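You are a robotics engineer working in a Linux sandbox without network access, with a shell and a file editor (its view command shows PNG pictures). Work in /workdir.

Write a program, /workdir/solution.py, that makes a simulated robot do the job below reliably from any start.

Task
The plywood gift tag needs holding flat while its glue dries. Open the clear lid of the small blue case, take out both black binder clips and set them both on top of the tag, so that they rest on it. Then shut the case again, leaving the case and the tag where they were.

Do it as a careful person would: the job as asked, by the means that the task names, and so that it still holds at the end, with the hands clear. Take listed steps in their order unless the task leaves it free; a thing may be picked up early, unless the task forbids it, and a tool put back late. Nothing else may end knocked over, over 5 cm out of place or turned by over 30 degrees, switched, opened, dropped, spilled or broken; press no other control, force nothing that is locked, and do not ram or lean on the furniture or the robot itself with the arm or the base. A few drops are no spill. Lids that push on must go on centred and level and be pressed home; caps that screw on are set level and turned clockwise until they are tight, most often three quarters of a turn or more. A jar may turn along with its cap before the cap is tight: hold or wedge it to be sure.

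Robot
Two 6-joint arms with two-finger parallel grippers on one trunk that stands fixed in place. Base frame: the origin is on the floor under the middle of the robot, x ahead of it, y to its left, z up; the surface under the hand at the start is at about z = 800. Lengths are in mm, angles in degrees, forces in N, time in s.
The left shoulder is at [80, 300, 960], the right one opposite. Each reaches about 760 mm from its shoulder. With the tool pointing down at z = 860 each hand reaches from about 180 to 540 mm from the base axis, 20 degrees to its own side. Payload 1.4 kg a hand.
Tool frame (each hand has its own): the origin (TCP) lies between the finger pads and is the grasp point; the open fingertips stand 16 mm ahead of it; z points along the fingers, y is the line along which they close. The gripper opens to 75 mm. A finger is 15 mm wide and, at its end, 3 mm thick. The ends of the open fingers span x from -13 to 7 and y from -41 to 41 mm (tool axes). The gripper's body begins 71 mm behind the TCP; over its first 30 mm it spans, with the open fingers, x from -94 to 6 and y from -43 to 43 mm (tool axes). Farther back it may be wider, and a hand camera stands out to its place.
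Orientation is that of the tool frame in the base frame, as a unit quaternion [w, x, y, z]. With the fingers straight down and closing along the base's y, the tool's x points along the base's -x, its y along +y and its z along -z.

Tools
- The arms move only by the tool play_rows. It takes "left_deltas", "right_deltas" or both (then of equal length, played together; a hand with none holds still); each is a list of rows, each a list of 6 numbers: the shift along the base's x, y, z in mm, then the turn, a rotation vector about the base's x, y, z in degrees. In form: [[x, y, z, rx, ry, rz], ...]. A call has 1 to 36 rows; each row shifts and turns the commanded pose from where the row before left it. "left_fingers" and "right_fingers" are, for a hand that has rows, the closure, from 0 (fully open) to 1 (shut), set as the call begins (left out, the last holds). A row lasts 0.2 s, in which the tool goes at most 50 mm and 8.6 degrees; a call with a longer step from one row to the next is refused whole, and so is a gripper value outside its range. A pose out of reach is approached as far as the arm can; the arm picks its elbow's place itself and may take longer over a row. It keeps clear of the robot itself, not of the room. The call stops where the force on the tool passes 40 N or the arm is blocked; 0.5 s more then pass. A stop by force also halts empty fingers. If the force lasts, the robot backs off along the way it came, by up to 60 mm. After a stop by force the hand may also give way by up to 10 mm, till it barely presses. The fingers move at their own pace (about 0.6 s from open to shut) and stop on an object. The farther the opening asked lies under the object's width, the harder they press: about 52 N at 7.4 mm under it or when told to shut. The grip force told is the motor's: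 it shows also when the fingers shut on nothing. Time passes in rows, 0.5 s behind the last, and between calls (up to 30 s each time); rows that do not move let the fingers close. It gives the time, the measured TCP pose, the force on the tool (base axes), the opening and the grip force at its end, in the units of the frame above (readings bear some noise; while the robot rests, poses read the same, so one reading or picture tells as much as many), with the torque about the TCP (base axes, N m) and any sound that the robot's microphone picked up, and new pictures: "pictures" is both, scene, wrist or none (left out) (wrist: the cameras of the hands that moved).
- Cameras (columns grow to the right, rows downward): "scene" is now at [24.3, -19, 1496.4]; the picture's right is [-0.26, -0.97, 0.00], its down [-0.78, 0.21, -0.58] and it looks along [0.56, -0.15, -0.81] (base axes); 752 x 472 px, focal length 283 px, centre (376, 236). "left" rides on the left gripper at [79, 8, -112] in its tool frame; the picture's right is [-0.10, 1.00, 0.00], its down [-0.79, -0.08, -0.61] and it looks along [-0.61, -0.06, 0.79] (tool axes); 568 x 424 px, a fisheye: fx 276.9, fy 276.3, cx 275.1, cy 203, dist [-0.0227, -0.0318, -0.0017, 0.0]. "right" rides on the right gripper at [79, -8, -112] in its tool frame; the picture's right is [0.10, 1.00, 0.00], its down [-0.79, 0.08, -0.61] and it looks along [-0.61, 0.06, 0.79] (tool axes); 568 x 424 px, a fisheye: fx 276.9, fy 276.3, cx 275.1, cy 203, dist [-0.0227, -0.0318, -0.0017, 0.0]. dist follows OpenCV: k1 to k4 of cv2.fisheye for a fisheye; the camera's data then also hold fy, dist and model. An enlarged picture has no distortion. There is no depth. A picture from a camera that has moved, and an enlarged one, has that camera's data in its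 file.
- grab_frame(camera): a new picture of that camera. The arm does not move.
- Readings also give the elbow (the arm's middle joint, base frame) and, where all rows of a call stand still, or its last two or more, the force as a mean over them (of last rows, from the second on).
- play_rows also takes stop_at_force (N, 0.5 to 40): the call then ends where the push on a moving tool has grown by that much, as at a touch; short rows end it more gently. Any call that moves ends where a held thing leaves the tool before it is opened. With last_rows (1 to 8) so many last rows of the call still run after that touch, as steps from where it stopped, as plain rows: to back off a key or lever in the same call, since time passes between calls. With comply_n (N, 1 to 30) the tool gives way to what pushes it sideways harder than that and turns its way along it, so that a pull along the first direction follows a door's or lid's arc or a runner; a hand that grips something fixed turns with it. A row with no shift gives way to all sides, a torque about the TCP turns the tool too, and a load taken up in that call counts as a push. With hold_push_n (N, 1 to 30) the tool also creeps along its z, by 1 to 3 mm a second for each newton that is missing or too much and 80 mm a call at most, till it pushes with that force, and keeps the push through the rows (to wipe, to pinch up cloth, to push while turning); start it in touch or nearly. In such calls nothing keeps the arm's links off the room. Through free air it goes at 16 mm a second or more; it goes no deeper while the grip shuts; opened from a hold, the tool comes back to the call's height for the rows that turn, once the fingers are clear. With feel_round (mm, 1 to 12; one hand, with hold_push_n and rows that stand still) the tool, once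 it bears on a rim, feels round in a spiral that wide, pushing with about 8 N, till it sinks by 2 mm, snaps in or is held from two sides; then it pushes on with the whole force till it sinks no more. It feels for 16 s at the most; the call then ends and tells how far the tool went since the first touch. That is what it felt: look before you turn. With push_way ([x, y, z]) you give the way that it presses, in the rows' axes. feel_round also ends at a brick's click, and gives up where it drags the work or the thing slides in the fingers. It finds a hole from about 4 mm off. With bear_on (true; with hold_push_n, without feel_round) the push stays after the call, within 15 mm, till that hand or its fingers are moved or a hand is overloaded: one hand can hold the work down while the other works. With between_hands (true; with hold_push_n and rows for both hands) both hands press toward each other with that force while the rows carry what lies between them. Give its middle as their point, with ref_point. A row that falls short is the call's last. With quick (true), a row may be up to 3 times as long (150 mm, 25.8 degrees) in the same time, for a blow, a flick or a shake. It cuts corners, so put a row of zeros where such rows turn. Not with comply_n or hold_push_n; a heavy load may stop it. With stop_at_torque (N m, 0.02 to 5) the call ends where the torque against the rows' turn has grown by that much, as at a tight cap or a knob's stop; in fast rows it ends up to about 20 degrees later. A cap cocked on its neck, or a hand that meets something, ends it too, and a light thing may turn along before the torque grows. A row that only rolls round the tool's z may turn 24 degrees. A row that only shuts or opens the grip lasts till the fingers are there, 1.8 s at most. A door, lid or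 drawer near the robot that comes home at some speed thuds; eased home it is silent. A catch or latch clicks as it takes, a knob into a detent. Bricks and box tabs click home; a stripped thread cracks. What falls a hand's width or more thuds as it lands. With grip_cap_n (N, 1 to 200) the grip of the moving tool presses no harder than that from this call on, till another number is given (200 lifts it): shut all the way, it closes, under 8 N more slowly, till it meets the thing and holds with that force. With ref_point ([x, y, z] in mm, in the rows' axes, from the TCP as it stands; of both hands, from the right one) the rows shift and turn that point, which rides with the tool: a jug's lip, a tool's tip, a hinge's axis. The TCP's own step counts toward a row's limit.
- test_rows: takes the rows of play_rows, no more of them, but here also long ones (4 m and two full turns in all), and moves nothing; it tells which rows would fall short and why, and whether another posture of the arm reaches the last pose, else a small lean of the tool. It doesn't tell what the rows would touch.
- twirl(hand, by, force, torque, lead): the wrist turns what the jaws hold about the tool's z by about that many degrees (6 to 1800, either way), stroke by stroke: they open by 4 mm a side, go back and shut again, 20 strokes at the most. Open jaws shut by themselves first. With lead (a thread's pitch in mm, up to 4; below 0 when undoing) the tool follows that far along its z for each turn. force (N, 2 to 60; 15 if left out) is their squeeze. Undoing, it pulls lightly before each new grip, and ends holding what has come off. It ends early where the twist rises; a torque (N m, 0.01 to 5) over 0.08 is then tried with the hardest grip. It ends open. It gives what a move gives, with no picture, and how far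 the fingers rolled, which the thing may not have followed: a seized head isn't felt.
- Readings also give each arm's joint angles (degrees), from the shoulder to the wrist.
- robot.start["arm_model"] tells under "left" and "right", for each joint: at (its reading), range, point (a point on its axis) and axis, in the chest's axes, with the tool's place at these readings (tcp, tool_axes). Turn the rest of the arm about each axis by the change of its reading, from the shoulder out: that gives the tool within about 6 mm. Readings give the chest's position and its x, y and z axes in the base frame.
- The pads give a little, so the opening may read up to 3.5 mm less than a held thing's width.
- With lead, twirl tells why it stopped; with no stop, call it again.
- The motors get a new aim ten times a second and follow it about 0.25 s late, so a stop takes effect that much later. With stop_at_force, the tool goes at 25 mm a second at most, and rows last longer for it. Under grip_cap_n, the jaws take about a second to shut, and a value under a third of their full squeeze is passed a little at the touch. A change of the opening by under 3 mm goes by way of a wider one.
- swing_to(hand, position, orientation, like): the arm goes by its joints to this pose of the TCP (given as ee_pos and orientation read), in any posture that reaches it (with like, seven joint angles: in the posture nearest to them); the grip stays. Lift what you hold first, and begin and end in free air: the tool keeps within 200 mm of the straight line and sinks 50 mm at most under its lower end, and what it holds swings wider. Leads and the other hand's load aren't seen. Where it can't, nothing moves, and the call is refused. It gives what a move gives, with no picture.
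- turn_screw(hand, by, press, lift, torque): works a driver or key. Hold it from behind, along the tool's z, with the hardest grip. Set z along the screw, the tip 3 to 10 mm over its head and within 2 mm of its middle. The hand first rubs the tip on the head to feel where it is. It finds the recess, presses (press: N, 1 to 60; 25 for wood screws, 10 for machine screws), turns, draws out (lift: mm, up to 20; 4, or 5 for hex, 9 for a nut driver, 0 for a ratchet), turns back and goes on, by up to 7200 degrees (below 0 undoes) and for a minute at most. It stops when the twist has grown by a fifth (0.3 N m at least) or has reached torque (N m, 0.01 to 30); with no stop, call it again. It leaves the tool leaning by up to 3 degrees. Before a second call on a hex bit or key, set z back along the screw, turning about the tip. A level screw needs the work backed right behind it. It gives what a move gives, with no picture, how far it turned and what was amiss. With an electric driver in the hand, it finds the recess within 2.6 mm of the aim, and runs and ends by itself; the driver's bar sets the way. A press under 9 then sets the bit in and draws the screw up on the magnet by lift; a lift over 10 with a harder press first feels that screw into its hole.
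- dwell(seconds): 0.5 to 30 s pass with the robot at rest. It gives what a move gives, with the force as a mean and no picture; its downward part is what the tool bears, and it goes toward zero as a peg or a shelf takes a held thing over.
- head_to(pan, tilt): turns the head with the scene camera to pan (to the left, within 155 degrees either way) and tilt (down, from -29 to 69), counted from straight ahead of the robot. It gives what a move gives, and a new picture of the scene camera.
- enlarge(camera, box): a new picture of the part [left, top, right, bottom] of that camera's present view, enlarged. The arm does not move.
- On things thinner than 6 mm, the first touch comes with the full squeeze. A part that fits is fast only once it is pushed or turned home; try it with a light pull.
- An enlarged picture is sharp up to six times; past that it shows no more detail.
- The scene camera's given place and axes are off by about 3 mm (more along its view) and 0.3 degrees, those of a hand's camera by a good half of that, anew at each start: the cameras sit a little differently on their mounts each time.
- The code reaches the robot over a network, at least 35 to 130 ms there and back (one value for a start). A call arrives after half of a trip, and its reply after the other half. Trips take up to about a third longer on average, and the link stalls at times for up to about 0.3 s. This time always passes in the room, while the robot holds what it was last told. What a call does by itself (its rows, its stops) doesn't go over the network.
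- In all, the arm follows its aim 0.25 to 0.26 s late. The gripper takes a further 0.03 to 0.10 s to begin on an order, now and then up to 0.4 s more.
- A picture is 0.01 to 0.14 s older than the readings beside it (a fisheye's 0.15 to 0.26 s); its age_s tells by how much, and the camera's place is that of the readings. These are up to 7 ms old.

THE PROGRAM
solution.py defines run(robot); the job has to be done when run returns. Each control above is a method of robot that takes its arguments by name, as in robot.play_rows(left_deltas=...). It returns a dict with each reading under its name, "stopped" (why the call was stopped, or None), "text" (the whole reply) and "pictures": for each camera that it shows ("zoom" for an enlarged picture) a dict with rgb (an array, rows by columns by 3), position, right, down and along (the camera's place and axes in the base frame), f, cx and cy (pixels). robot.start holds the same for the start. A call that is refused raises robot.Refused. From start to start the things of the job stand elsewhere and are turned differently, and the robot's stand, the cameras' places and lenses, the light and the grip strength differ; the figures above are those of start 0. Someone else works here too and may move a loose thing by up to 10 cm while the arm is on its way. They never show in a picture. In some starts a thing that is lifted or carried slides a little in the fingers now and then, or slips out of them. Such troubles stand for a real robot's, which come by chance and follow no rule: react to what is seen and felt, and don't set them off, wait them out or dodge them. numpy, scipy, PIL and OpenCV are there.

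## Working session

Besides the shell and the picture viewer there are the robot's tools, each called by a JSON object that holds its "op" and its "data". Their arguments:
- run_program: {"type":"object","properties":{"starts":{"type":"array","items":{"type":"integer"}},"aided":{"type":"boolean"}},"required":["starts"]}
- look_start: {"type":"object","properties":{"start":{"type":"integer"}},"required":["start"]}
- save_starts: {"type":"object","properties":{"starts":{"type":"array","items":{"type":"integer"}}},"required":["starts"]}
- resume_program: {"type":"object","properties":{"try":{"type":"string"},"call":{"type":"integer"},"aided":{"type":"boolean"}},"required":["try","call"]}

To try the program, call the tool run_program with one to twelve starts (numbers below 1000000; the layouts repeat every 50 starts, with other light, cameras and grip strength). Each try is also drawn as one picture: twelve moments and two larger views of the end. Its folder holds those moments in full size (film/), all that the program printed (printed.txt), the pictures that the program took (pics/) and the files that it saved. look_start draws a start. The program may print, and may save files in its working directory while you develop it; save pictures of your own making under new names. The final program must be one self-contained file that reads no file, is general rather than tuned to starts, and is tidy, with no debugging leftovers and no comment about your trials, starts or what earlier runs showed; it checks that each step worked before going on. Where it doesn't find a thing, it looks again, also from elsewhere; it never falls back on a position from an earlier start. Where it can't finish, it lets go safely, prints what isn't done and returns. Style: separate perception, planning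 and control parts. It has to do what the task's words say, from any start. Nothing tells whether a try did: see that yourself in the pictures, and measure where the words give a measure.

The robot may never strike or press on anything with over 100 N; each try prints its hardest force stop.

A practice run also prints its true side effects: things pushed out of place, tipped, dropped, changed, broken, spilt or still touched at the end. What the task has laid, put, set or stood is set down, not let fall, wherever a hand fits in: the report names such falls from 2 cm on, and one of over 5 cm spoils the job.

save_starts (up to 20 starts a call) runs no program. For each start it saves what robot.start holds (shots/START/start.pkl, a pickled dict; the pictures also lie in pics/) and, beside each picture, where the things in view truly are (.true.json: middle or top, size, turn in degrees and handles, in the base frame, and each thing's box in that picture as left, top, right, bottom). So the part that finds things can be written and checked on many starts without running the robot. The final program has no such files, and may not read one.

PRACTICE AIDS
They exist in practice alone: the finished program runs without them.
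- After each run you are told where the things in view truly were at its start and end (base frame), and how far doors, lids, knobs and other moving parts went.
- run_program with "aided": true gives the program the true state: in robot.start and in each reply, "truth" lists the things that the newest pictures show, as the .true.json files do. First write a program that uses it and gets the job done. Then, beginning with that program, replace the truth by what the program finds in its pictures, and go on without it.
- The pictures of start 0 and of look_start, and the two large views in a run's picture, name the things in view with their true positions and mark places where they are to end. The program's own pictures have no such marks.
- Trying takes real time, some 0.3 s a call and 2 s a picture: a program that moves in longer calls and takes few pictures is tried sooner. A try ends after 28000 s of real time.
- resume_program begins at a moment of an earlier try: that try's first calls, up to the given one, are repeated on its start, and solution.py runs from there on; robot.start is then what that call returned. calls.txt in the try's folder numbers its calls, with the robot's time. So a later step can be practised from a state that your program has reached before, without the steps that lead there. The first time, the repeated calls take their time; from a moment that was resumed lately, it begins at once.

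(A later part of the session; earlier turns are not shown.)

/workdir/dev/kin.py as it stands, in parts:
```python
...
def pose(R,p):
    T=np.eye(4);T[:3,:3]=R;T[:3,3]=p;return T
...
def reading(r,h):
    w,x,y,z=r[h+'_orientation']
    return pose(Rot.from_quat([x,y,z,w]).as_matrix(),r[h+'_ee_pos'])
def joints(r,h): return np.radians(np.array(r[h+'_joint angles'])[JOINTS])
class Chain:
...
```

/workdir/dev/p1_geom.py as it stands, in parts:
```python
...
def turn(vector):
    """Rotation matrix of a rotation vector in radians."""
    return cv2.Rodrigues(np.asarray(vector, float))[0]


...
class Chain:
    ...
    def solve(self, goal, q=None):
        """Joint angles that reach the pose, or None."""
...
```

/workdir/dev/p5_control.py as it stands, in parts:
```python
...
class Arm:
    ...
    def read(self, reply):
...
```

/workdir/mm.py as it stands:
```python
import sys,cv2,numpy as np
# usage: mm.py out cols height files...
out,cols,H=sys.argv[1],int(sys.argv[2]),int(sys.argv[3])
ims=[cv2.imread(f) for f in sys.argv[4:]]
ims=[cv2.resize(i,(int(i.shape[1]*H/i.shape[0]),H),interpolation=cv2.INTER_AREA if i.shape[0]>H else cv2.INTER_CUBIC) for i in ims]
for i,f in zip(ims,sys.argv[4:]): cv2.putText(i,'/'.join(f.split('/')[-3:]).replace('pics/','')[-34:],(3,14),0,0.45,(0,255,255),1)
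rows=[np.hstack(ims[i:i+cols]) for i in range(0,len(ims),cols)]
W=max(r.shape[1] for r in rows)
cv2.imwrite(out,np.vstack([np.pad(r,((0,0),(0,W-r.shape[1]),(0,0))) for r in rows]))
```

```bash
cd /workdir; D=runs/008_start1; sed "s/(' tag'[^)]*), //; s/\.0//g" $D/say.txt; python3 mm.py m.png 4 420 $(ls $D/pics/*zoom.png | tail -7)
```

```text
mount left [  77.4    7.9 -111.7]
mount right [  79.1   -7.5 -113.5]
case [533.1 104.9 800. ] 0.2 9.6
go [436.9 214.5 913.3] err [ 0.7  0.1 -2.4] -> [-0.4 -0.1 -0.3] 1 F [ 0.2  0.7 -1.6]
locate left n 205.3 at [433.  219.2 915.3] vs pred [-3.5  4.8  2.3] [ 0.6 -1.7 -1.4]
go [472.4 104.6 901.2] err [-3.1  1.2 -3.7] -> [-0.3  0.2  0.2] 5 F [-1.7  1.6  0. ]
locate left n 170.8 at [471.3 104.8 899.6] vs pred [-0.7  0.  -1.8] [ 0.3  0.2 -0.2]
go [468.3 104.6 860.3] err [-0.4  1.1 -0.4] -> [-0.3 -0.2  0. ] 4 F [-4.2  2.4  0.8]
locate left n 240.5 at [468.4 103.9 860.8] vs pred [ 0.4 -0.5  0.4] [ 0.  -0.1  0.1]
go [471.3 104.6 842.3] err [1.5 0.5 1.3] -> [0.1 0.1 1.3] 5 F [ 4.1 -1.7  0. ]
locate left n 250.2 at [471.8 105.9 843.1] vs pred [ 0.4  1.2 -0.5] [-0.   0.1  0.2]
go [474.3 104.6 842.3] err [0.6 0.  1.7] -> [ 0.1 -0.  -0.5] 3 F [-0.1  0.6 -1.4]
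grip 31.8 4
  truth #39 [(' lid', [534, 99, 831], 0.1, None), ('clip', [535, 124, 811], -84, 0), ('clip', [535, 74, 811], -85, 0), ('case', [535, 99, 815], -89, 0)]
arc 10 [-1.   1.  -1.3] [ 5.1 -2.2 -2.7] 31.8 4.1
  truth #41 [(' lid', [533, 99, 839], 9.7, None), ('clip', [534, 124, 811], -85, 0), ('clip', [534, 74, 811], -85, 0), ('case', [534, 99, 815], -90, 0)]
locate left n 226.7 at [473.7 103.8 858.3] vs pred [-1.2 -1.8 -0.1] [-0.1 -0.  -0.3]
arc 40 [-1.9  0.2 -3.3] [-8.6  4.  -3.2] 31.8 4.1
  truth #45 [(' lid', [545, 100, 862], 39.6, None), ('clip', [535, 125, 811], -85, 0), ('clip', [535, 75, 811], -85, 0), ('case', [535, 100, 815], -90, 0)]
locate left n 174 at [495.9 104.4 903.6] vs pred [ 0.2 -0.5  0.6] [-0. -0.  0.]
arc 70 [-3.3  1.2 -2.9] [-3.6  0.9 -2.6] 31.8 3.7
  truth #49 [(' lid', [567, 101, 876], 67.1, None), ('clip', [539, 126, 811], -85, 1), ('clip', [539, 76, 811], -85, 1), ('case', [539, 101, 815], -90, 1)]
locate left n 126.9 at [535.4 106.  931.8] vs pred [-0.3 -0.  -0.8] [-0.1  0.1 -0.2]
arc 95 [-1.8 -0.1  0.7] [ 5.1 -2.5  1.4] 31.8 3.8
  truth #53 [(' lid', [601, 100, 883], 81.8, None), ('clip', [562, 125, 813], -84, 3), ('clip', [563, 75, 813], -85, 3), ('case', [564, 100, 817], -90, 3)]
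locate left n 89.2 at [577.8 105.6 940. ] vs pred [-0.2  0.6 -0.4] [ 0.1  0.1 -0.2]
arc 117 [ 3.4 -2.8  4.4] [-4.2  0.6  0.9] 31.8 4.2
  truth #57 [(' lid', [642, 97, 878], 79.8, None), ('clip', [601, 122, 811], -84, 0), ('clip', [601, 72, 811], -85, 0), ('case', [603, 97, 815], -90, 0)]
locate left n 40.9 at [618.2 103.2 932.8] vs pred [-0.1  0.9  0.5] [-0.  -0.4  0.1]
  truth #61 [(' lid', [642, 97, 878], 79.7, None), ('clip', [601, 122, 811], -84, 0), ('clip', [601, 72, 811], -85, 0), ('case', [603, 97, 815], -90, 0)]
go [608.2 103.2 962.8] err [ 0.7 -2.5  1.1] -> [0.1 1.6 2.4] 5 F [-1.   0.5 -1.8]
go [380. 280. 960.] err [ 0.8 -1.4  1.4] -> [-1.2  0.1  0.2] 5 F [ 2.7 -0.8  0.6]
  truth #74 [(' lid', [642, 97, 878], 79.8, None), ('clip', [601, 122, 811], -84, 0), ('clip', [601, 72, 811], -85, 0), ('case', [603, 97, 815], -90, 0)]
```

View /workdir/m.png

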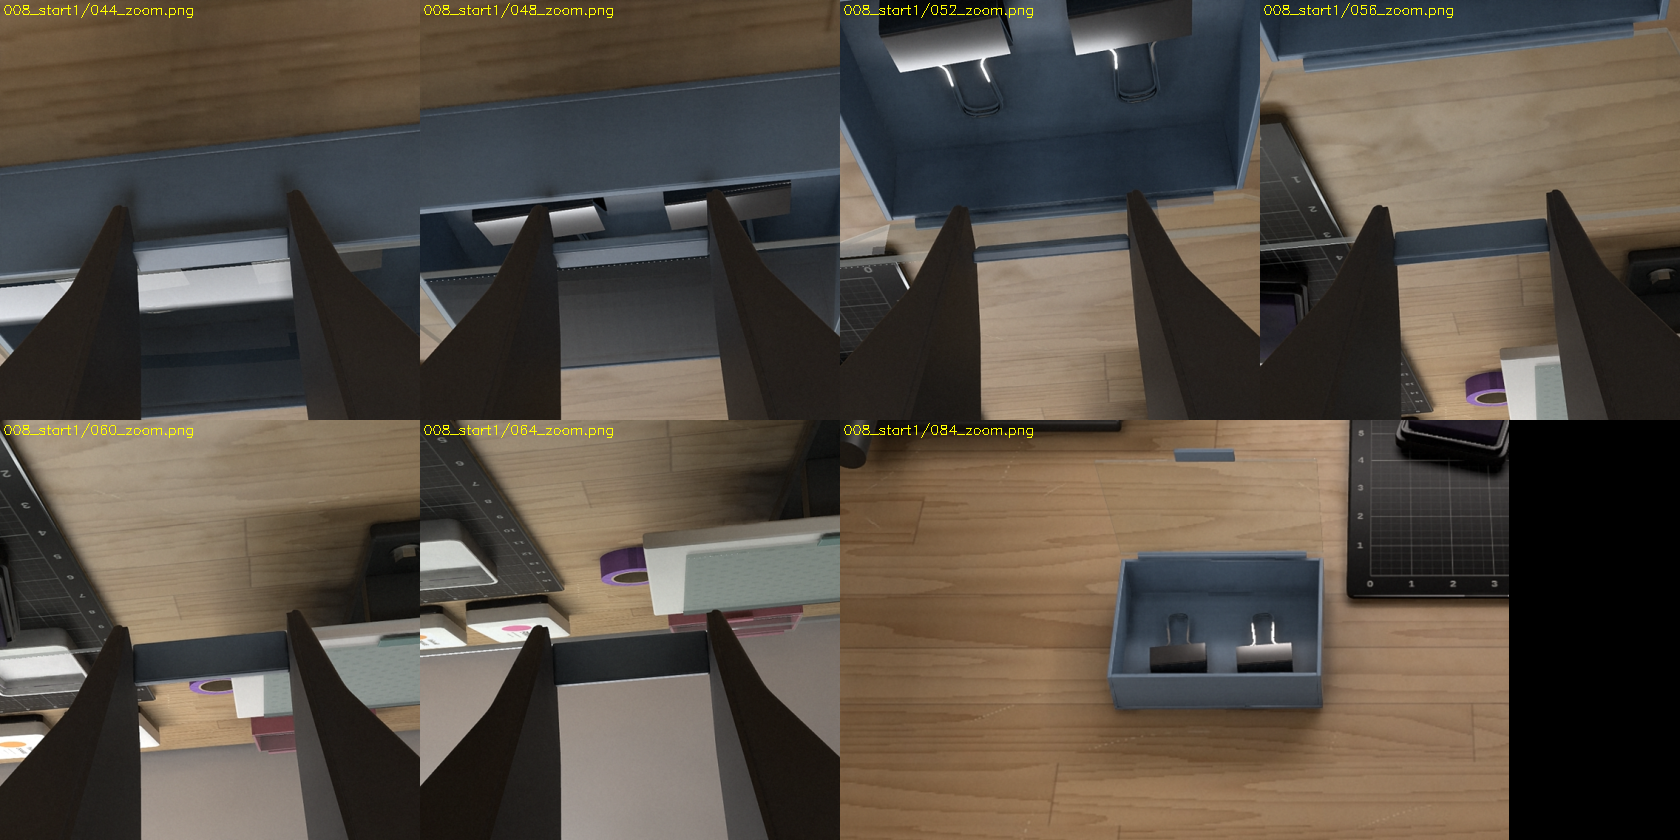

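```bash
cd /workdir/dev; cat > t12.py <<'E'
for f in ('p1_geom','p2_things','p3_percept'): exec(open(f+'.py').read())
import pickle,sys
from kin import reading,joints
np.set_printoptions(precision=2,suppress=True,linewidth=200)
L=pickle.load(open(sys.argv[1],'rb')); h='left'
C=Chain(L[0][2],h); cmd=reading(L[0][2],h); qp=C.solve(cmd); cp=qp
for i,(n,k,r) in enumerate(L):
    if n!='play_rows' or h+'_deltas' not in k: continue
    for row in k[h+'_deltas']: cmd=pose(turn(np.radians(row[3:]))@cmd[:3,:3],cmd[:3,3]+row[:3])
    q=joints(r,h); q2=C.solve(reading(r,h),q); c=C.solve(cmd,q)
    print('%2d %2d'%(i,len(k[h+'_deltas'])),' | '.join('%+5.2f %+5.2f %+5.2f'%(np.clip(a,-9,9),np.clip(d,-9,9),b) for a,d,b in zip(np.degrees(c-cp),np.degrees(q-qp),np.degrees(c-q))),' noise',np.abs(np.degrees(q2-q)).max().round(2)); qp=q;cp=c
E
python3 t12.py ../runs/008_start1/log.pkl | head -42
```

```text
 9  7 +9.00 +9.00 +0.30 | +0.69 +0.29 +0.40 | -7.86 -7.39 -0.47 | -2.66 -2.71 +0.04 | +2.28 +1.77 +0.51 | +9.00 +9.00 +0.25  noise 0.05
10  3 +0.04 +0.20 +0.13 | -1.51 -0.20 -0.91 | -0.04 -0.20 -0.31 | +0.63 +0.50 +0.17 | +0.00 +0.30 +0.21 | -0.00 +0.00 +0.24  noise 0.07
12  8 +9.00 +9.00 +0.21 | +0.50 -0.90 +0.49 | +9.00 +9.00 +0.06 | -9.00 -9.00 -0.57 | +9.00 +9.00 +0.63 | +9.00 +9.00 +0.38  noise 0.12
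13  3 -0.00 +0.10 +0.11 | -1.37 -0.10 -0.79 | -0.71 -0.70 +0.06 | -0.51 -0.80 -0.28 | +0.12 +0.40 +0.35 | +0.01 +0.20 +0.18  noise 0.12
14  3 -0.00 +0.10 +0.01 | -0.00 -0.20 -0.59 | +0.90 +0.90 +0.06 | +0.83 +0.10 +0.45 | +0.16 +0.50 +0.01 | -0.00 +0.10 +0.08  noise 0.16
15  3 +0.00 +0.00 +0.01 | -0.12 +0.00 -0.71 | -0.66 -0.30 -0.30 | +0.00 +0.40 +0.05 | +0.04 +0.00 +0.05 | +0.07 +0.00 +0.16  noise 0.08
16  3 +0.00 +0.00 +0.01 | +1.23 +0.00 +0.53 | -0.21 +0.00 -0.50 | -0.00 -0.10 +0.15 | +0.04 +0.00 +0.09 | +0.03 +0.00 +0.19  noise 0.08
17  3 -0.00 +0.00 +0.01 | +0.08 +0.10 +0.50 | -0.13 -0.10 -0.54 | -0.00 +0.00 +0.15 | +0.08 +0.00 +0.16 | -0.00 +0.00 +0.19  noise 0.08
19  5 -2.13 -2.00 -0.11 | +8.66 +8.30 +0.86 | -6.94 -6.70 -0.77 | +7.30 +7.00 +0.45 | -6.20 -5.80 -0.24 | +0.91 +0.90 +0.21  noise 0.06
20  3 +0.00 +0.00 -0.11 | +0.03 +0.20 +0.70 | -0.13 -0.50 -0.40 | -0.00 +0.30 +0.15 | -0.13 -0.10 -0.26 | +0.04 +0.00 +0.25  noise 0.07
21  3 +0.00 +0.00 -0.11 | +0.07 +0.10 +0.66 | -0.00 +0.00 -0.40 | +0.10 -0.10 +0.35 | -0.10 +0.00 -0.37 | +0.02 +0.00 +0.27  noise 0.15
22  3 -0.00 -0.10 -0.01 | +0.06 +0.20 +0.52 | -0.00 -0.20 -0.21 | +0.09 +0.50 -0.06 | -0.00 -0.20 -0.17 | -0.00 +0.00 +0.26  noise 0.12
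23  3 -0.00 +0.10 -0.11 | -0.00 +0.00 +0.52 | -0.15 -0.30 -0.06 | +0.00 +0.20 -0.26 | -0.02 +0.00 -0.19 | +0.01 +0.00 +0.27  noise 0.18
25  5 -0.17 -0.30 +0.02 | +1.84 +1.90 +0.46 | +2.13 +1.30 +0.77 | -3.94 -3.40 -0.80 | +0.95 +0.30 +0.46 | -1.00 -0.30 -0.43  noise 0.2
26  3 +0.46 +0.30 +0.18 | +0.05 -0.10 +0.61 | +0.17 +0.80 +0.14 | -0.00 -0.70 -0.10 | +0.00 +0.00 +0.46 | -0.00 -0.30 -0.13  noise 0.09
27  3 +0.00 +0.00 +0.18 | -1.39 +0.00 -0.77 | -0.00 +0.00 +0.14 | +0.00 +0.10 -0.20 | +0.16 +0.40 +0.22 | -0.08 +0.00 -0.20  noise 0.14
28  3 +0.02 +0.10 +0.09 | -0.20 -0.10 -0.87 | +0.00 +0.20 -0.06 | -0.10 -0.30 -0.01 | -0.00 +0.00 +0.22 | -0.00 -0.20 -0.00  noise 0.11
29  3 -0.00 +0.00 +0.09 | -0.17 -0.20 -0.84 | +0.00 +0.00 -0.06 | -0.03 -0.20 +0.16 | +0.02 +0.00 +0.24 | -0.00 +0.00 -0.01  noise 0.1
30  3 +0.00 -0.10 +0.19 | -0.03 -0.30 -0.57 | +0.15 +0.20 -0.11 | +0.00 +0.00 +0.16 | +0.02 +0.00 +0.26 | -0.02 +0.00 -0.02  noise 0.11
32  2 -0.48 -0.30 +0.01 | +2.11 +0.70 +0.85 | -1.84 -1.40 -0.55 | +1.02 +0.80 +0.39 | -1.05 -0.90 +0.11 | -0.12 -0.20 +0.06  noise 0.2
33  3 -0.00 +0.00 +0.01 | +0.20 +0.00 +1.05 | +0.00 +0.10 -0.65 | +0.00 -0.10 +0.49 | -0.05 +0.00 +0.06 | -0.00 +0.00 +0.06  noise 0.1
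34  3 -0.00 +0.10 -0.09 | +0.11 +0.70 +0.47 | +0.00 -0.50 -0.15 | -0.00 +0.70 -0.21 | -0.05 +0.10 -0.08 | -0.00 +0.00 +0.06  noise 0.13
35  3 -0.07 -0.10 -0.06 | -1.39 -0.10 -0.82 | -0.30 -0.30 -0.15 | +0.19 +0.10 -0.12 | -0.00 -0.10 +0.02 | -0.03 +0.00 +0.03  noise 0.07
36  8 +0.00 +0.00 -0.06 | +0.00 +0.00 -0.82 | +0.00 +0.00 -0.15 | +0.00 +0.00 -0.12 | +0.00 +0.00 +0.02 | +0.00 +0.00 +0.03  noise 0.05
39  6 -0.02 +0.00 -0.07 | -1.30 -1.30 -0.82 | -2.24 -1.90 -0.49 | +3.40 +3.20 +0.08 | +0.93 +0.40 +0.55 | +0.52 +0.40 +0.16  noise 0.05
43 12 -1.46 -1.40 -0.14 | +3.82 +2.80 +0.20 | -9.00 -9.00 -0.25 | +9.00 +9.00 -0.38 | -1.11 -0.50 -0.06 | -1.68 -1.00 -0.53  noise 0.24
47 12 -1.55 -1.50 -0.19 | +4.29 +5.50 -1.01 | -9.00 -9.00 +0.22 | +4.42 +5.30 -1.26 | +1.63 +0.90 +0.67 | -2.27 -2.70 -0.10  noise 0.1
51 12 -0.53 -0.40 -0.32 | -0.39 -0.50 -0.90 | +3.28 +3.10 +0.40 | -9.00 -9.00 -1.31 | +3.52 +3.80 +0.39 | -2.57 -2.20 -0.47  noise 0.13
55 12 -0.42 -0.40 -0.33 | +2.33 +1.20 +0.23 | +6.10 +5.20 +1.30 | -9.00 -9.00 -0.54 | +2.43 +2.60 +0.22 | -2.86 -3.10 -0.22  noise 0.16
59  4 +0.00 +0.00 -0.33 | +0.00 +0.00 +0.23 | +0.00 +0.00 +1.30 | +0.00 +0.00 -0.54 | +0.00 +0.00 +0.22 | +0.00 +0.00 -0.22  noise 0.14
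61  5 +1.09 +0.70 +0.06 | -4.30 -3.10 -0.97 | -3.26 -1.50 -0.47 | +5.31 +4.20 +0.57 | +0.47 +0.40 +0.30 | +0.83 +0.40 +0.20  noise 0.09
62  3 -0.43 -0.10 -0.27 | -0.00 +0.00 -0.97 | -0.00 -0.60 +0.13 | +0.36 +1.00 -0.06 | +0.28 +0.40 +0.18 | +0.00 +0.00 +0.20  noise 0.25
63  3 +0.00 -0.10 -0.17 | +1.45 +0.00 +0.48 | +0.98 +0.60 +0.52 | +0.00 +0.00 -0.06 | +0.00 +0.10 +0.08 | +0.08 +0.30 -0.02  noise 0.16
64  3 +0.38 +0.20 +0.01 | +0.10 +0.40 +0.18 | -1.10 -0.70 +0.12 | -0.99 -0.60 -0.45 | -0.00 +0.00 +0.08 | +0.19 +0.10 +0.07  noise 0.06
65  3 +0.00 +0.10 -0.09 | -1.31 -0.10 -1.03 | +1.12 +0.20 +1.04 | +1.07 +0.70 -0.08 | +0.34 +0.40 +0.02 | -0.00 +0.00 +0.07  noise 0.21
66  3 -0.38 -0.30 -0.17 | -0.00 +0.00 -1.03 | -0.96 -0.80 +0.87 | -0.00 +0.80 -0.88 | +0.04 +0.00 +0.06 | +0.05 +0.30 -0.18  noise 0.19
67 14 -9.00 -9.00 -0.56 | -9.00 -9.00 -0.63 | +9.00 +9.00 +0.45 | +9.00 +9.00 +0.53 | -9.00 -9.00 -0.45 | -9.00 -9.00 -0.65  noise 0.06
68  3 -0.22 -0.50 -0.28 | -0.00 -0.10 -0.53 | +0.23 +0.40 +0.28 | -0.00 +0.30 +0.23 | +0.00 -0.10 -0.34 | -0.03 -0.40 -0.27  noise 0.06
69  3 +0.45 +0.20 -0.03 | +1.22 +0.60 +0.09 | -1.04 -0.60 -0.17 | -1.12 -0.90 +0.01 | -0.29 -0.40 -0.24 | -0.00 -0.10 -0.17  noise 0.06
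70  3 -0.48 -0.10 -0.42 | -1.36 -0.70 -0.57 | +1.19 +0.70 +0.32 | +1.36 +0.90 +0.47 | -0.00 +0.10 -0.34 | -0.19 +0.00 -0.36  noise 0.1
71  3 -0.00 -0.10 -0.32 | +1.24 +0.50 +0.17 | -1.09 -0.50 -0.27 | -1.19 -0.30 -0.41 | -0.03 -0.20 -0.17 | -0.00 +0.00 -0.36  noise 0.04
72  3 -0.01 +0.00 -0.33 | -1.13 -0.20 -0.76 | +0.95 +0.10 +0.58 | +0.98 +0.40 +0.16 | +0.00 +0.00 -0.17 | -0.02 +0.00 -0.39  noise 0.05
```

```bash
cd /workdir; ls; ls dev runs; cat dev/p1_geom.py dev/p2_things.py
```

```text
dev
m.png
mm.py
mont.py
pics
runs
shots
solution.py
start0
tab.py
dev:
dbg.py
e1.py
e2.py
e3.py
e4.py
h0.py
kin.py
p1_geom.py
p2_things.py
p3_percept.py
p5_control.py
t1.py
t10.py
t11.py
t12.py
t2.py
t3.py
t4.py
t5.py
t6.py
t7.py
t8.py
t9.py
vis0.py
vis1.py

runs:
003_start0
004_start0
004_start1
004_start7
005_start7
006_start0
007_start1
008_start1
import cv2
import numpy as np
from scipy.optimize import least_squares, nnls
from scipy.spatial.transform import Rotation

# ---------------------------------------------------------------- geometry

TABLE = 800.0


class Trouble(Exception):
    """A step could not be done."""


def pose(rotation, position):
    T = np.eye(4)
    T[:3, :3] = rotation
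    T[:3, 3] = position
    return T


def turn(vector):
    """Rotation matrix of a rotation vector in radians."""
    return cv2.Rodrigues(np.asarray(vector, float))[0]


def turn_between(A, B):
    """Rotation vector, in base axes, that turns pose A into pose B."""
    return Rotation.from_matrix(B[:3, :3] @ A[:3, :3].T).as_rotvec()


def apply(T, points):
    return np.asarray(points, float) @ T[:3, :3].T + T[:3, 3]


def inverse(T):
    return pose(T[:3, :3].T, -T[:3, :3].T @ T[:3, 3])


def shifted(T, shift):
    return pose(T[:3, :3], T[:3, 3] + shift)


def flat(x, y, yaw, z=TABLE):
    """Pose of a thing that lies flat; yaw in degrees."""
    return pose(turn([0, 0, np.radians(yaw)]), [x, y, z])


def yaw_of(T):
    return np.degrees(np.arctan2(T[1, 0], T[0, 0]))


def wrap(degrees):
    return (degrees + 180) % 360 - 180


def blend(A, B, share):
    return pose(turn(share * turn_between(A, B)) @ A[:3, :3], A[:3, 3] + share * (B[:3, 3] - A[:3, 3]))


def tool_pose(position, yaw, pitch, point=(0, 0, 0)):
    """The tool heading along yaw, leaning forward by pitch, with its given point at position."""
    R = turn([0, 0, np.radians(yaw)]) @ turn([0, -np.radians(pitch), 0]) @ np.diag([-1.0, 1.0, -1.0])
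    return pose(R, np.asarray(position, float) - R @ np.asarray(point, float))


def box(xs, ys, zs):
    return np.array([[x, y, z] for x in xs for y in ys for z in zs], float)


class Chain:
    """Kinematics of one arm, in radians and in the base frame."""

    def __init__(self, start, hand):
        model = start["arm_model"][hand]
        self.used = [i for i, axis in enumerate(model["axis"]) if np.any(axis)]
        chest = pose(np.array(start["chest axes"]).T, start["chest position"])
        self.rest = np.radians(np.array(model["at"])[self.used])
        self.limits = np.radians(np.array(model["range"])[self.used])
        self.points = apply(chest, np.array(model["point"])[self.used])
        axes = np.array(model["axis"])[self.used] @ chest[:3, :3].T
        self.axes = axes / np.linalg.norm(axes, axis=1, keepdims=True)
        self.tool = chest @ pose(Rotation.from_matrix(np.array(model["tool_axes"]).T).as_matrix(), model["tcp"])

    def links(self, q):
        """The tool's pose, and a point and the direction of each joint's axis."""
        T, points, axes = np.eye(4), [], []
        for point, axis, angle in zip(self.points, self.axes, q - self.rest):
            points.append(apply(T, point))
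            axes.append(T[:3, :3] @ axis)
            R = turn(axis * angle)
            T = T @ pose(R, point - R @ point)
        return T @ self.tool, np.array(points), np.array(axes)

    def forward(self, q):
        return self.links(q)[0]

    def solve(self, goal, q=None):
        """Joint angles that reach the pose, or None."""
        q = self.rest if q is None else q
        weight = np.array([1, 1, 1, 200, 200, 200.0])
        for _ in range(30):
            T, points, axes = self.links(q)
            miss = weight * np.r_[goal[:3, 3] - T[:3, 3], turn_between(T, goal)]
            if np.linalg.norm(miss) < 0.02:
                return q if self.room(q) > 0 else None
            J = weight[:, None] * np.vstack([np.cross(axes, T[:3, 3] - points).T, axes.T])
            step = np.linalg.solve(J.T @ J + 25 * np.eye(len(q)), J.T @ miss)
            q = q + step * min(1, 0.4 / np.abs(step).max())
        return None

    def room(self, q):
        """Degrees left to the nearest joint limit."""
        return np.degrees(np.minimum(q - self.limits[:, 0], self.limits[:, 1] - q)).min()


# ---------------------------------------------------------------- the things' shapes

# Case frame: origin under its middle, x from the tab toward the hinge.
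CASE_X, CASE_Y, CASE_Z, CASE_WALL = 45.0, 60.0, 30.0, 2.2
CASE_BODY = box((-CASE_X, CASE_X), (-CASE_Y, CASE_Y), (0, CASE_Z))
CASE_MOUTH = box((CASE_WALL - CASE_X, CASE_X - CASE_WALL), (CASE_WALL - CASE_Y, CASE_Y - CASE_WALL), (CASE_Z,))
HINGE = np.array([46.0, 0.0, 31.0])
HINGE_BAR = np.array([HINGE + [2.5 * np.cos(a), y, 2.5 * np.sin(a)]
                      for a in np.arange(0, 6.28, 0.785) for y in (-50, 50)])
TAB_WIDTH = 32.0
TAB = box((-53.2, -45), (-TAB_WIDTH / 2, TAB_WIDTH / 2), (30, 32))


def lid_pose(case, angle):
    """Carries points of the shut lid, given in the case frame, to the base frame."""
    R = turn([0, np.radians(angle), 0])
    return case @ pose(R, HINGE - R @ HINGE)
```

```bash
cd /workdir; cat dev/p3_percept.py
```

```text
# ---------------------------------------------------------------- perception: cameras


class View:
    """A picture with its camera."""

    def __init__(self, picture, advance=0.0):
        self.rgb = np.asarray(picture["rgb"]).astype(np.float32)
        self.focal = np.array([picture["f"], picture.get("fy", picture["f"])])
        self.centre = np.array([picture["cx"], picture["cy"]]) - 0.5
        self.dist = picture["dist"] if picture.get("model") == "fisheye" else None
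        axes = np.array([picture["right"], picture["down"], picture["along"]]).T
        self.pose = pose(Rotation.from_matrix(axes).as_matrix(), picture["position"] + advance * axes[:, 2])

    def bend(self, angle):
        return angle * np.polyval([*self.dist[::-1], 1], angle ** 2)

    def project(self, points, camera=None):
        local = apply(inverse(self.pose if camera is None else camera), points)
        across, depth = local[..., :2], local[..., 2:]
        if self.dist is None:
            return self.centre + self.focal * across / np.maximum(depth, 1e-3)
        radius = np.linalg.norm(across, axis=-1, keepdims=True) + 1e-9
        return self.centre + self.focal * across / radius * self.bend(np.minimum(np.arctan2(radius, depth), 1.35))

    def rays(self, pixels):
        """Unit rays through pixels, in camera axes."""
        across = (np.asarray(pixels, float) - self.centre) / self.focal
        radius = np.linalg.norm(across, axis=-1, keepdims=True) + 1e-9
        if self.dist is None:
            angle = np.arctan(radius)
        else:
            angles = np.linspace(0, 1.3, 400)
            angle = np.interp(radius, self.bend(angles), angles)
        return np.concatenate([np.sin(angle) * across / radius, np.cos(angle)], -1)

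    def on_plane(self, pixels, z):
        rays = self.rays(pixels) @ self.pose[:3, :3].T
        return self.pose[:3, 3] + rays * (z - self.pose[2, 3]) / np.minimum(rays[..., 2:], -1e-3)

    def sample(self, image, points, border=cv2.BORDER_CONSTANT):
        """The image's values at a two-dimensional array of points in space."""
        pixels = self.project(points).astype(np.float32)
        return cv2.remap(image, pixels[..., 0], pixels[..., 1], cv2.INTER_LINEAR, borderMode=border)

    def cover(self, points, grow=0):
        """Mask of the convex solid with these corners."""
        mask = np.zeros(self.rgb.shape[:2], np.uint8)
        hull = cv2.convexHull(np.clip(self.project(points) * 16, -1e6, 1e6).astype(np.int32))
        cv2.fillConvexPoly(mask, hull, 1, shift=4)
        return (widen(mask, grow) if grow else mask) > 0


def blur(image, sigma):
    return cv2.GaussianBlur(image.astype(np.float32), (0, 0), sigma)


def widen(mask, pixels):
    """The mask grown by so many pixels, or shrunk if they are negative."""
    disc = cv2.getStructuringElement(cv2.MORPH_ELLIPSE, (2 * abs(pixels) + 1,) * 2)
    return (cv2.dilate if pixels > 0 else cv2.erode)(mask.astype(np.uint8), disc) > 0


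def blueness(rgb):
    smooth = blur(rgb, 0.8)
    return (smooth[..., 2] - smooth[..., 0]) / (smooth[..., 2] + smooth[..., 0] + 10)


def blobs(mask, least):
    """The connected parts of a mask with at least so many pixels, largest first."""
    _, labels, stats, _ = cv2.connectedComponentsWithStats(mask.astype(np.uint8), connectivity=4)
    areas = stats[1:, cv2.CC_STAT_AREA]
    return [labels == k + 1 for k in np.argsort(-areas) if areas[k] >= least]


def outline(mask):
    """Pixels on the outer border of a mask."""
    contours, _ = cv2.findContours(mask.astype(np.uint8), cv2.RETR_EXTERNAL, cv2.CHAIN_APPROX_NONE)
    return max(contours, key=len)[:, 0].astype(float)


def outside_of(corners, pixels):
    """How far pixels lie outside the convex hull of the corners; negative inside."""
    hull = corners[cv2.convexHull(corners.astype(np.float32), returnPoints=False)[:, 0]]
    sides = np.roll(hull, -1, 0) - hull
    normals = sides[:, ::-1] * [1, -1] / (np.linalg.norm(sides, axis=1, keepdims=True) + 1e-9)
    return (pixels @ normals.T - (hull * normals).sum(1)).max(1)


def edge_pixels(image, corners, reach):
    """Where the image falls most steeply going outward across the convex hull of the corners."""
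    hull = corners[cv2.convexHull(corners.astype(np.float32), returnPoints=False)[:, 0]]
    offsets, found = np.arange(-reach, reach + 0.1, 0.25), []
    for a, b in zip(hull, np.roll(hull, -1, 0)):
        length = np.linalg.norm(b - a)
        if length < 12:
            continue
        along = (b - a) / length
        normal = along[::-1] * [1, -1]
        stops = a + np.arange(4, length - 3, 3)[:, None] * along
        grid = (stops[:, None] + offsets[:, None] * normal).astype(np.float32)
        profiles = cv2.remap(image, grid[..., 0], grid[..., 1], cv2.INTER_CUBIC, borderMode=cv2.BORDER_REPLICATE)
        fall = -np.gradient(cv2.GaussianBlur(profiles, (0, 0), 2.5, sigmaY=0.8), axis=1)
        found.append(stops + offsets[fall.argmax(1), None] * normal)
    return np.vstack(found)


# ---------------------------------------------------------------- perception: where a hand truly is


def wood_mask(rgb):
    smooth = blur(rgb, 1.0) + 1
    light = smooth.sum(2)
    mask = (smooth[..., 0] > 1.12 * smooth[..., 2]) & (smooth[..., 0] > smooth[..., 1]) & (light > 90)
    return mask & (light > 0.45 * np.median(light[mask])) if mask.any() else mask


def masked_blur(image, mask, sigma):
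    return blur(image * mask, sigma) / (blur(mask, sigma) + 1e-3)


def grain(image, mask):
    return np.clip(masked_blur(image, mask, 0.8) - masked_blur(image, mask, 4), -0.04, 0.04) * mask


def log_light(rgb):
    return np.log(rgb.sum(2) + 20)


class TableMap:
    """The table's wood grain from above; a hand camera is located by matching its picture to it."""

    LOW, HIGH, STEP = np.array([230.0, -440.0]), np.array([730.0, 400.0]), 0.5
    PASSES = ((45, 28, 18, (12, 8, 6, 4, 3, 2, 1.5, 1, 1)), (10, 20, 16, (2, 1.5, 1, 0.7, 0.5)),
              (4, 16, 14, (1, 0.7, 0.5, 0.4)), (3, 16, 14, (0.5, 0.4, 0.3, 0.3)))

    def __init__(self, views):
        x, y = np.meshgrid(*[np.arange(a, b, self.STEP) for a, b in zip(self.LOW, self.HIGH)], indexing="ij")
        points = np.stack([x, y, np.full(x.shape, TABLE)], -1)
        total, weights = np.zeros(x.shape, np.float32), np.zeros(x.shape, np.float32)
        for view in views:
            mask = widen(wood_mask(view.rgb), -3)
            mask[[0, -1]] = mask[:, [0, -1]] = False
            light = log_light(view.rgb)
            weight = view.sample(np.minimum(cv2.distanceTransform(mask.astype(np.uint8), cv2.DIST_L2, 3), 10), points)
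            total += weight * view.sample(light - masked_blur(light, mask, 20), points)
            weights += weight
        self.image = total / (weights + 1e-6)
        self.known = (weights > 0.5).astype(np.uint8)

    def render(self, rays, camera):
        """What a camera would see of the map, where that is known, and the points it sees."""
        rays = rays @ camera[:3, :3].T
        points = camera[:3, 3] + rays * (TABLE - camera[2, 3]) / np.minimum(rays[..., 2:], -0.05)
        rows, columns = np.moveaxis(((points[..., :2] - self.LOW) / self.STEP).astype(np.float32), -1, 0)
        fine = [cv2.resize(cells, None, fx=2, fy=2) for cells in (columns, rows)]
        image = cv2.resize(cv2.remap(self.image, *fine, cv2.INTER_LINEAR), rows.shape[::-1],
                           interpolation=cv2.INTER_AREA)
        known = (cv2.remap(self.known, columns, rows, cv2.INTER_NEAREST) > 0) & (rays[..., 2] < -0.22)
        return image, known, points

    def matches(self, rays, camera, seen, visible, reach, half, stride):
        """Table points, the pixels where the picture shows them, and how sharply in each direction."""
        image, known, points = self.render(rays, camera)
        expected, padded, found = grain(image, known), np.pad(seen, reach), []
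        for y in range(half, image.shape[0] - half, stride):
            for x in range(half, image.shape[1] - half, stride):
                patch = np.s_[y - half:y + half + 1, x - half:x + half + 1]
                if not known[y, x] or known[patch].mean() < 0.7 or visible[patch].mean() < 0.5:
                    continue
                window = padded[y - half:y + half + 1 + 2 * reach, x - half:x + half + 1 + 2 * reach]
                scores = cv2.matchTemplate(window, expected[patch], cv2.TM_CCORR_NORMED)
                _, best, _, (i, j) = cv2.minMaxLoc(scores)
                if best < 0.35 or not (0 < i < 2 * reach and 0 < j < 2 * reach):
                    continue
                n = scores[j - 1:j + 2, i - 1:i + 2].astype(float)
                slope = np.array([n[1, 2] - n[1, 0], n[2, 1] - n[0, 1]]) / 2
                mixed = (n[0, 2] + n[2, 0] - n[2, 2] - n[0, 0]) / 4
                curves, axes = np.linalg.eigh([[2 * best - n[1, 2] - n[1, 0], mixed],
                                               [mixed, 2 * best - n[2, 1] - n[0, 1]]])
                curves = np.maximum(curves, 1e-3)
                pixel = np.array([x + i - reach, y + j - reach]) + np.clip(axes @ (axes.T @ slope / curves), -1, 1)
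                found.append((points[y, x], pixel, (axes * np.sqrt(curves * best / (1.02 - best))).T))
        return [np.array(column) for column in zip(*found)]

    def locate(self, view, guess):
        """The camera's true pose, and the number of patches that agree on it."""
        height, width = view.rgb.shape[:2]
        rays = view.rays(np.stack(np.meshgrid(np.arange(width), np.arange(height)), -1))
        visible = widen(wood_mask(view.rgb), -2)
        seen = grain(log_light(view.rgb), visible)
        trust = np.diag(np.array([15, 15, 15, 0.08, 0.08, 0.08]) ** -2.0)
        steps = np.diag([0.1] * 3 + [1e-3] * 3)

        def nudged(T, change):
            return pose(turn(change[3:]) @ T[:3, :3], T[:3, 3] + change[:3])

        camera, agreeing = guess, 0
        for reach, half, stride, tolerances in self.PASSES:
            found = self.matches(rays, camera, seen, visible, reach, half, stride)
            if not found:
                return guess, 0
            points, pixels, sharpness = found
            for tolerance in tolerances:
                now = view.project(points, camera)
                J = np.stack([(view.project(points, nudged(camera, s)) - now) / s.sum() for s in steps], -1)
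                J = sharpness @ J / tolerance
                miss = np.einsum("nij,nj->ni", sharpness, pixels - now) / tolerance
                weights = (1 + (miss ** 2).sum(1)) ** -2
                back = np.r_[guess[:3, 3] - camera[:3, 3], turn_between(camera, guess)]
                camera = nudged(camera, np.linalg.solve(np.einsum("n,nik,nil->kl", weights, J, J) + trust,
                                                        np.einsum("n,nik,ni->k", weights, J, miss) + trust @ back))
                agreeing = weights.sum()
        return camera, agreeing


TIP_X, TIP_Z, TIP_HALF = 7.0, 13.8, 0.9


def fingertip(view, tool, side, opening):
    """Pixel of one fingertip's corner, or None."""
    y, z = np.meshgrid(np.arange(-10, 10, 0.1) + side * (opening / 2 + TIP_HALF), np.arange(0, 30, 0.1))
    light = view.sample(view.rgb.sum(2), apply(tool, np.stack([np.full(y.shape, TIP_X), y, z], -1)))
    dark, bright = np.percentile(light[:30], 10), np.median(light[-60:])
    fingers = [part for part in blobs(light < (dark + bright) / 2, 1000) if part[0].any()]
    if not fingers or bright < 1.6 * dark:
        return None
    end = np.nonzero(fingers[0].sum(1) >= 12)[0].max()
    if not 40 < end < len(z) - 40:
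        return None
    shaft = np.s_[end - 30:end - 10]
    return view.project(apply(tool, [TIP_X, y[shaft][fingers[0][shaft]].mean(), z[end, 0]]))


def camera_mount(view, tool, opening):
    """The hand camera's pose in the tool frame, set right by where it sees the open fingertips; or None."""
    pixels = [fingertip(view, tool, side, opening) for side in (1, -1)]
    if any(pixel is None for pixel in pixels):
        return None
    tips = np.array([[TIP_X, side * (opening / 2 + TIP_HALF), TIP_Z] for side in (1, -1)])
    given = inverse(tool) @ view.pose
    fit = least_squares(lambda shift: (view.project(tips, shifted(given, shift)) - pixels).ravel(), np.zeros(3))
    return shifted(given, fit.x) if np.abs(fit.fun).max() < 1.5 and np.linalg.norm(fit.x) < 13 else None


# ---------------------------------------------------------------- perception: the case


def spot_cases(view):
    """Rough poses of blue things of the case's size, likeliest first."""
    spots = []
    for part in blobs(widen(widen(blueness(view.rgb) > 0.03, 2), -2), 250):
        points = view.on_plane(outline(part), TABLE + CASE_Z / 2)[:, :2]
        (x, y), (a, b), angle = cv2.minAreaRect(points.astype(np.float32))
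        misfit = abs(max(a, b) - 2 * CASE_Y - 5) + abs(min(a, b) - 2 * CASE_X - 18)
        if misfit < 60 and 200 < x < 750 and abs(y) < 450:
            spots.append((misfit, flat(x, y, (angle + (90 if a > b else 0) + 90) % 180 - 90)))
    return [spot for _, spot in sorted(spots, key=lambda entry: entry[0])]


def fit_case(view, guess, fit_distance=False):
    """The case's pose by its blue outline, and how much nearer the camera is than it says; or None."""
    expected = view.cover(apply(guess, CASE_BODY))
    blue = blueness(view.rgb)
    parts = blobs(widen(widen(blue > 0.4 * np.median(blue[~expected]), 2), -2), 0.15 * expected.sum())
    if not parts:
        return None
    border = outline(max(parts, key=lambda part: (part & expected).sum()))

    def corners(x, solid):
        camera = shifted(view.pose, x[3] * view.pose[:3, 2]) if len(x) > 3 else view.pose
        return view.project(apply(flat(*x[:3]), solid), camera)

    def misses(x, pixels):
        return np.min([outside_of(corners(x, solid), pixels) for solid in (CASE_BODY, HINGE_BAR)], 0)

    x = np.array([guess[0, 3], guess[1, 3], yaw_of(guess)])
    for tolerance in (15, 4):
        x = least_squares(misses, x, loss="cauchy", f_scale=tolerance, args=(border,)).x
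    x = np.r_[x, 0.0] if fit_distance else x
    for reach in (6, 3):
        edges = edge_pixels(-view.rgb.sum(2), corners(x, CASE_MOUTH), reach)
        x = least_squares(lambda x: outside_of(corners(x, CASE_MOUTH), edges), x, loss="cauchy", f_scale=0.5).x
    if (np.abs(misses(x, border)) < 3).sum() < 0.55 * len(outline(expected)):
        return None
    return flat(*x[:3]), (x[3] if fit_distance else 0.0)
```

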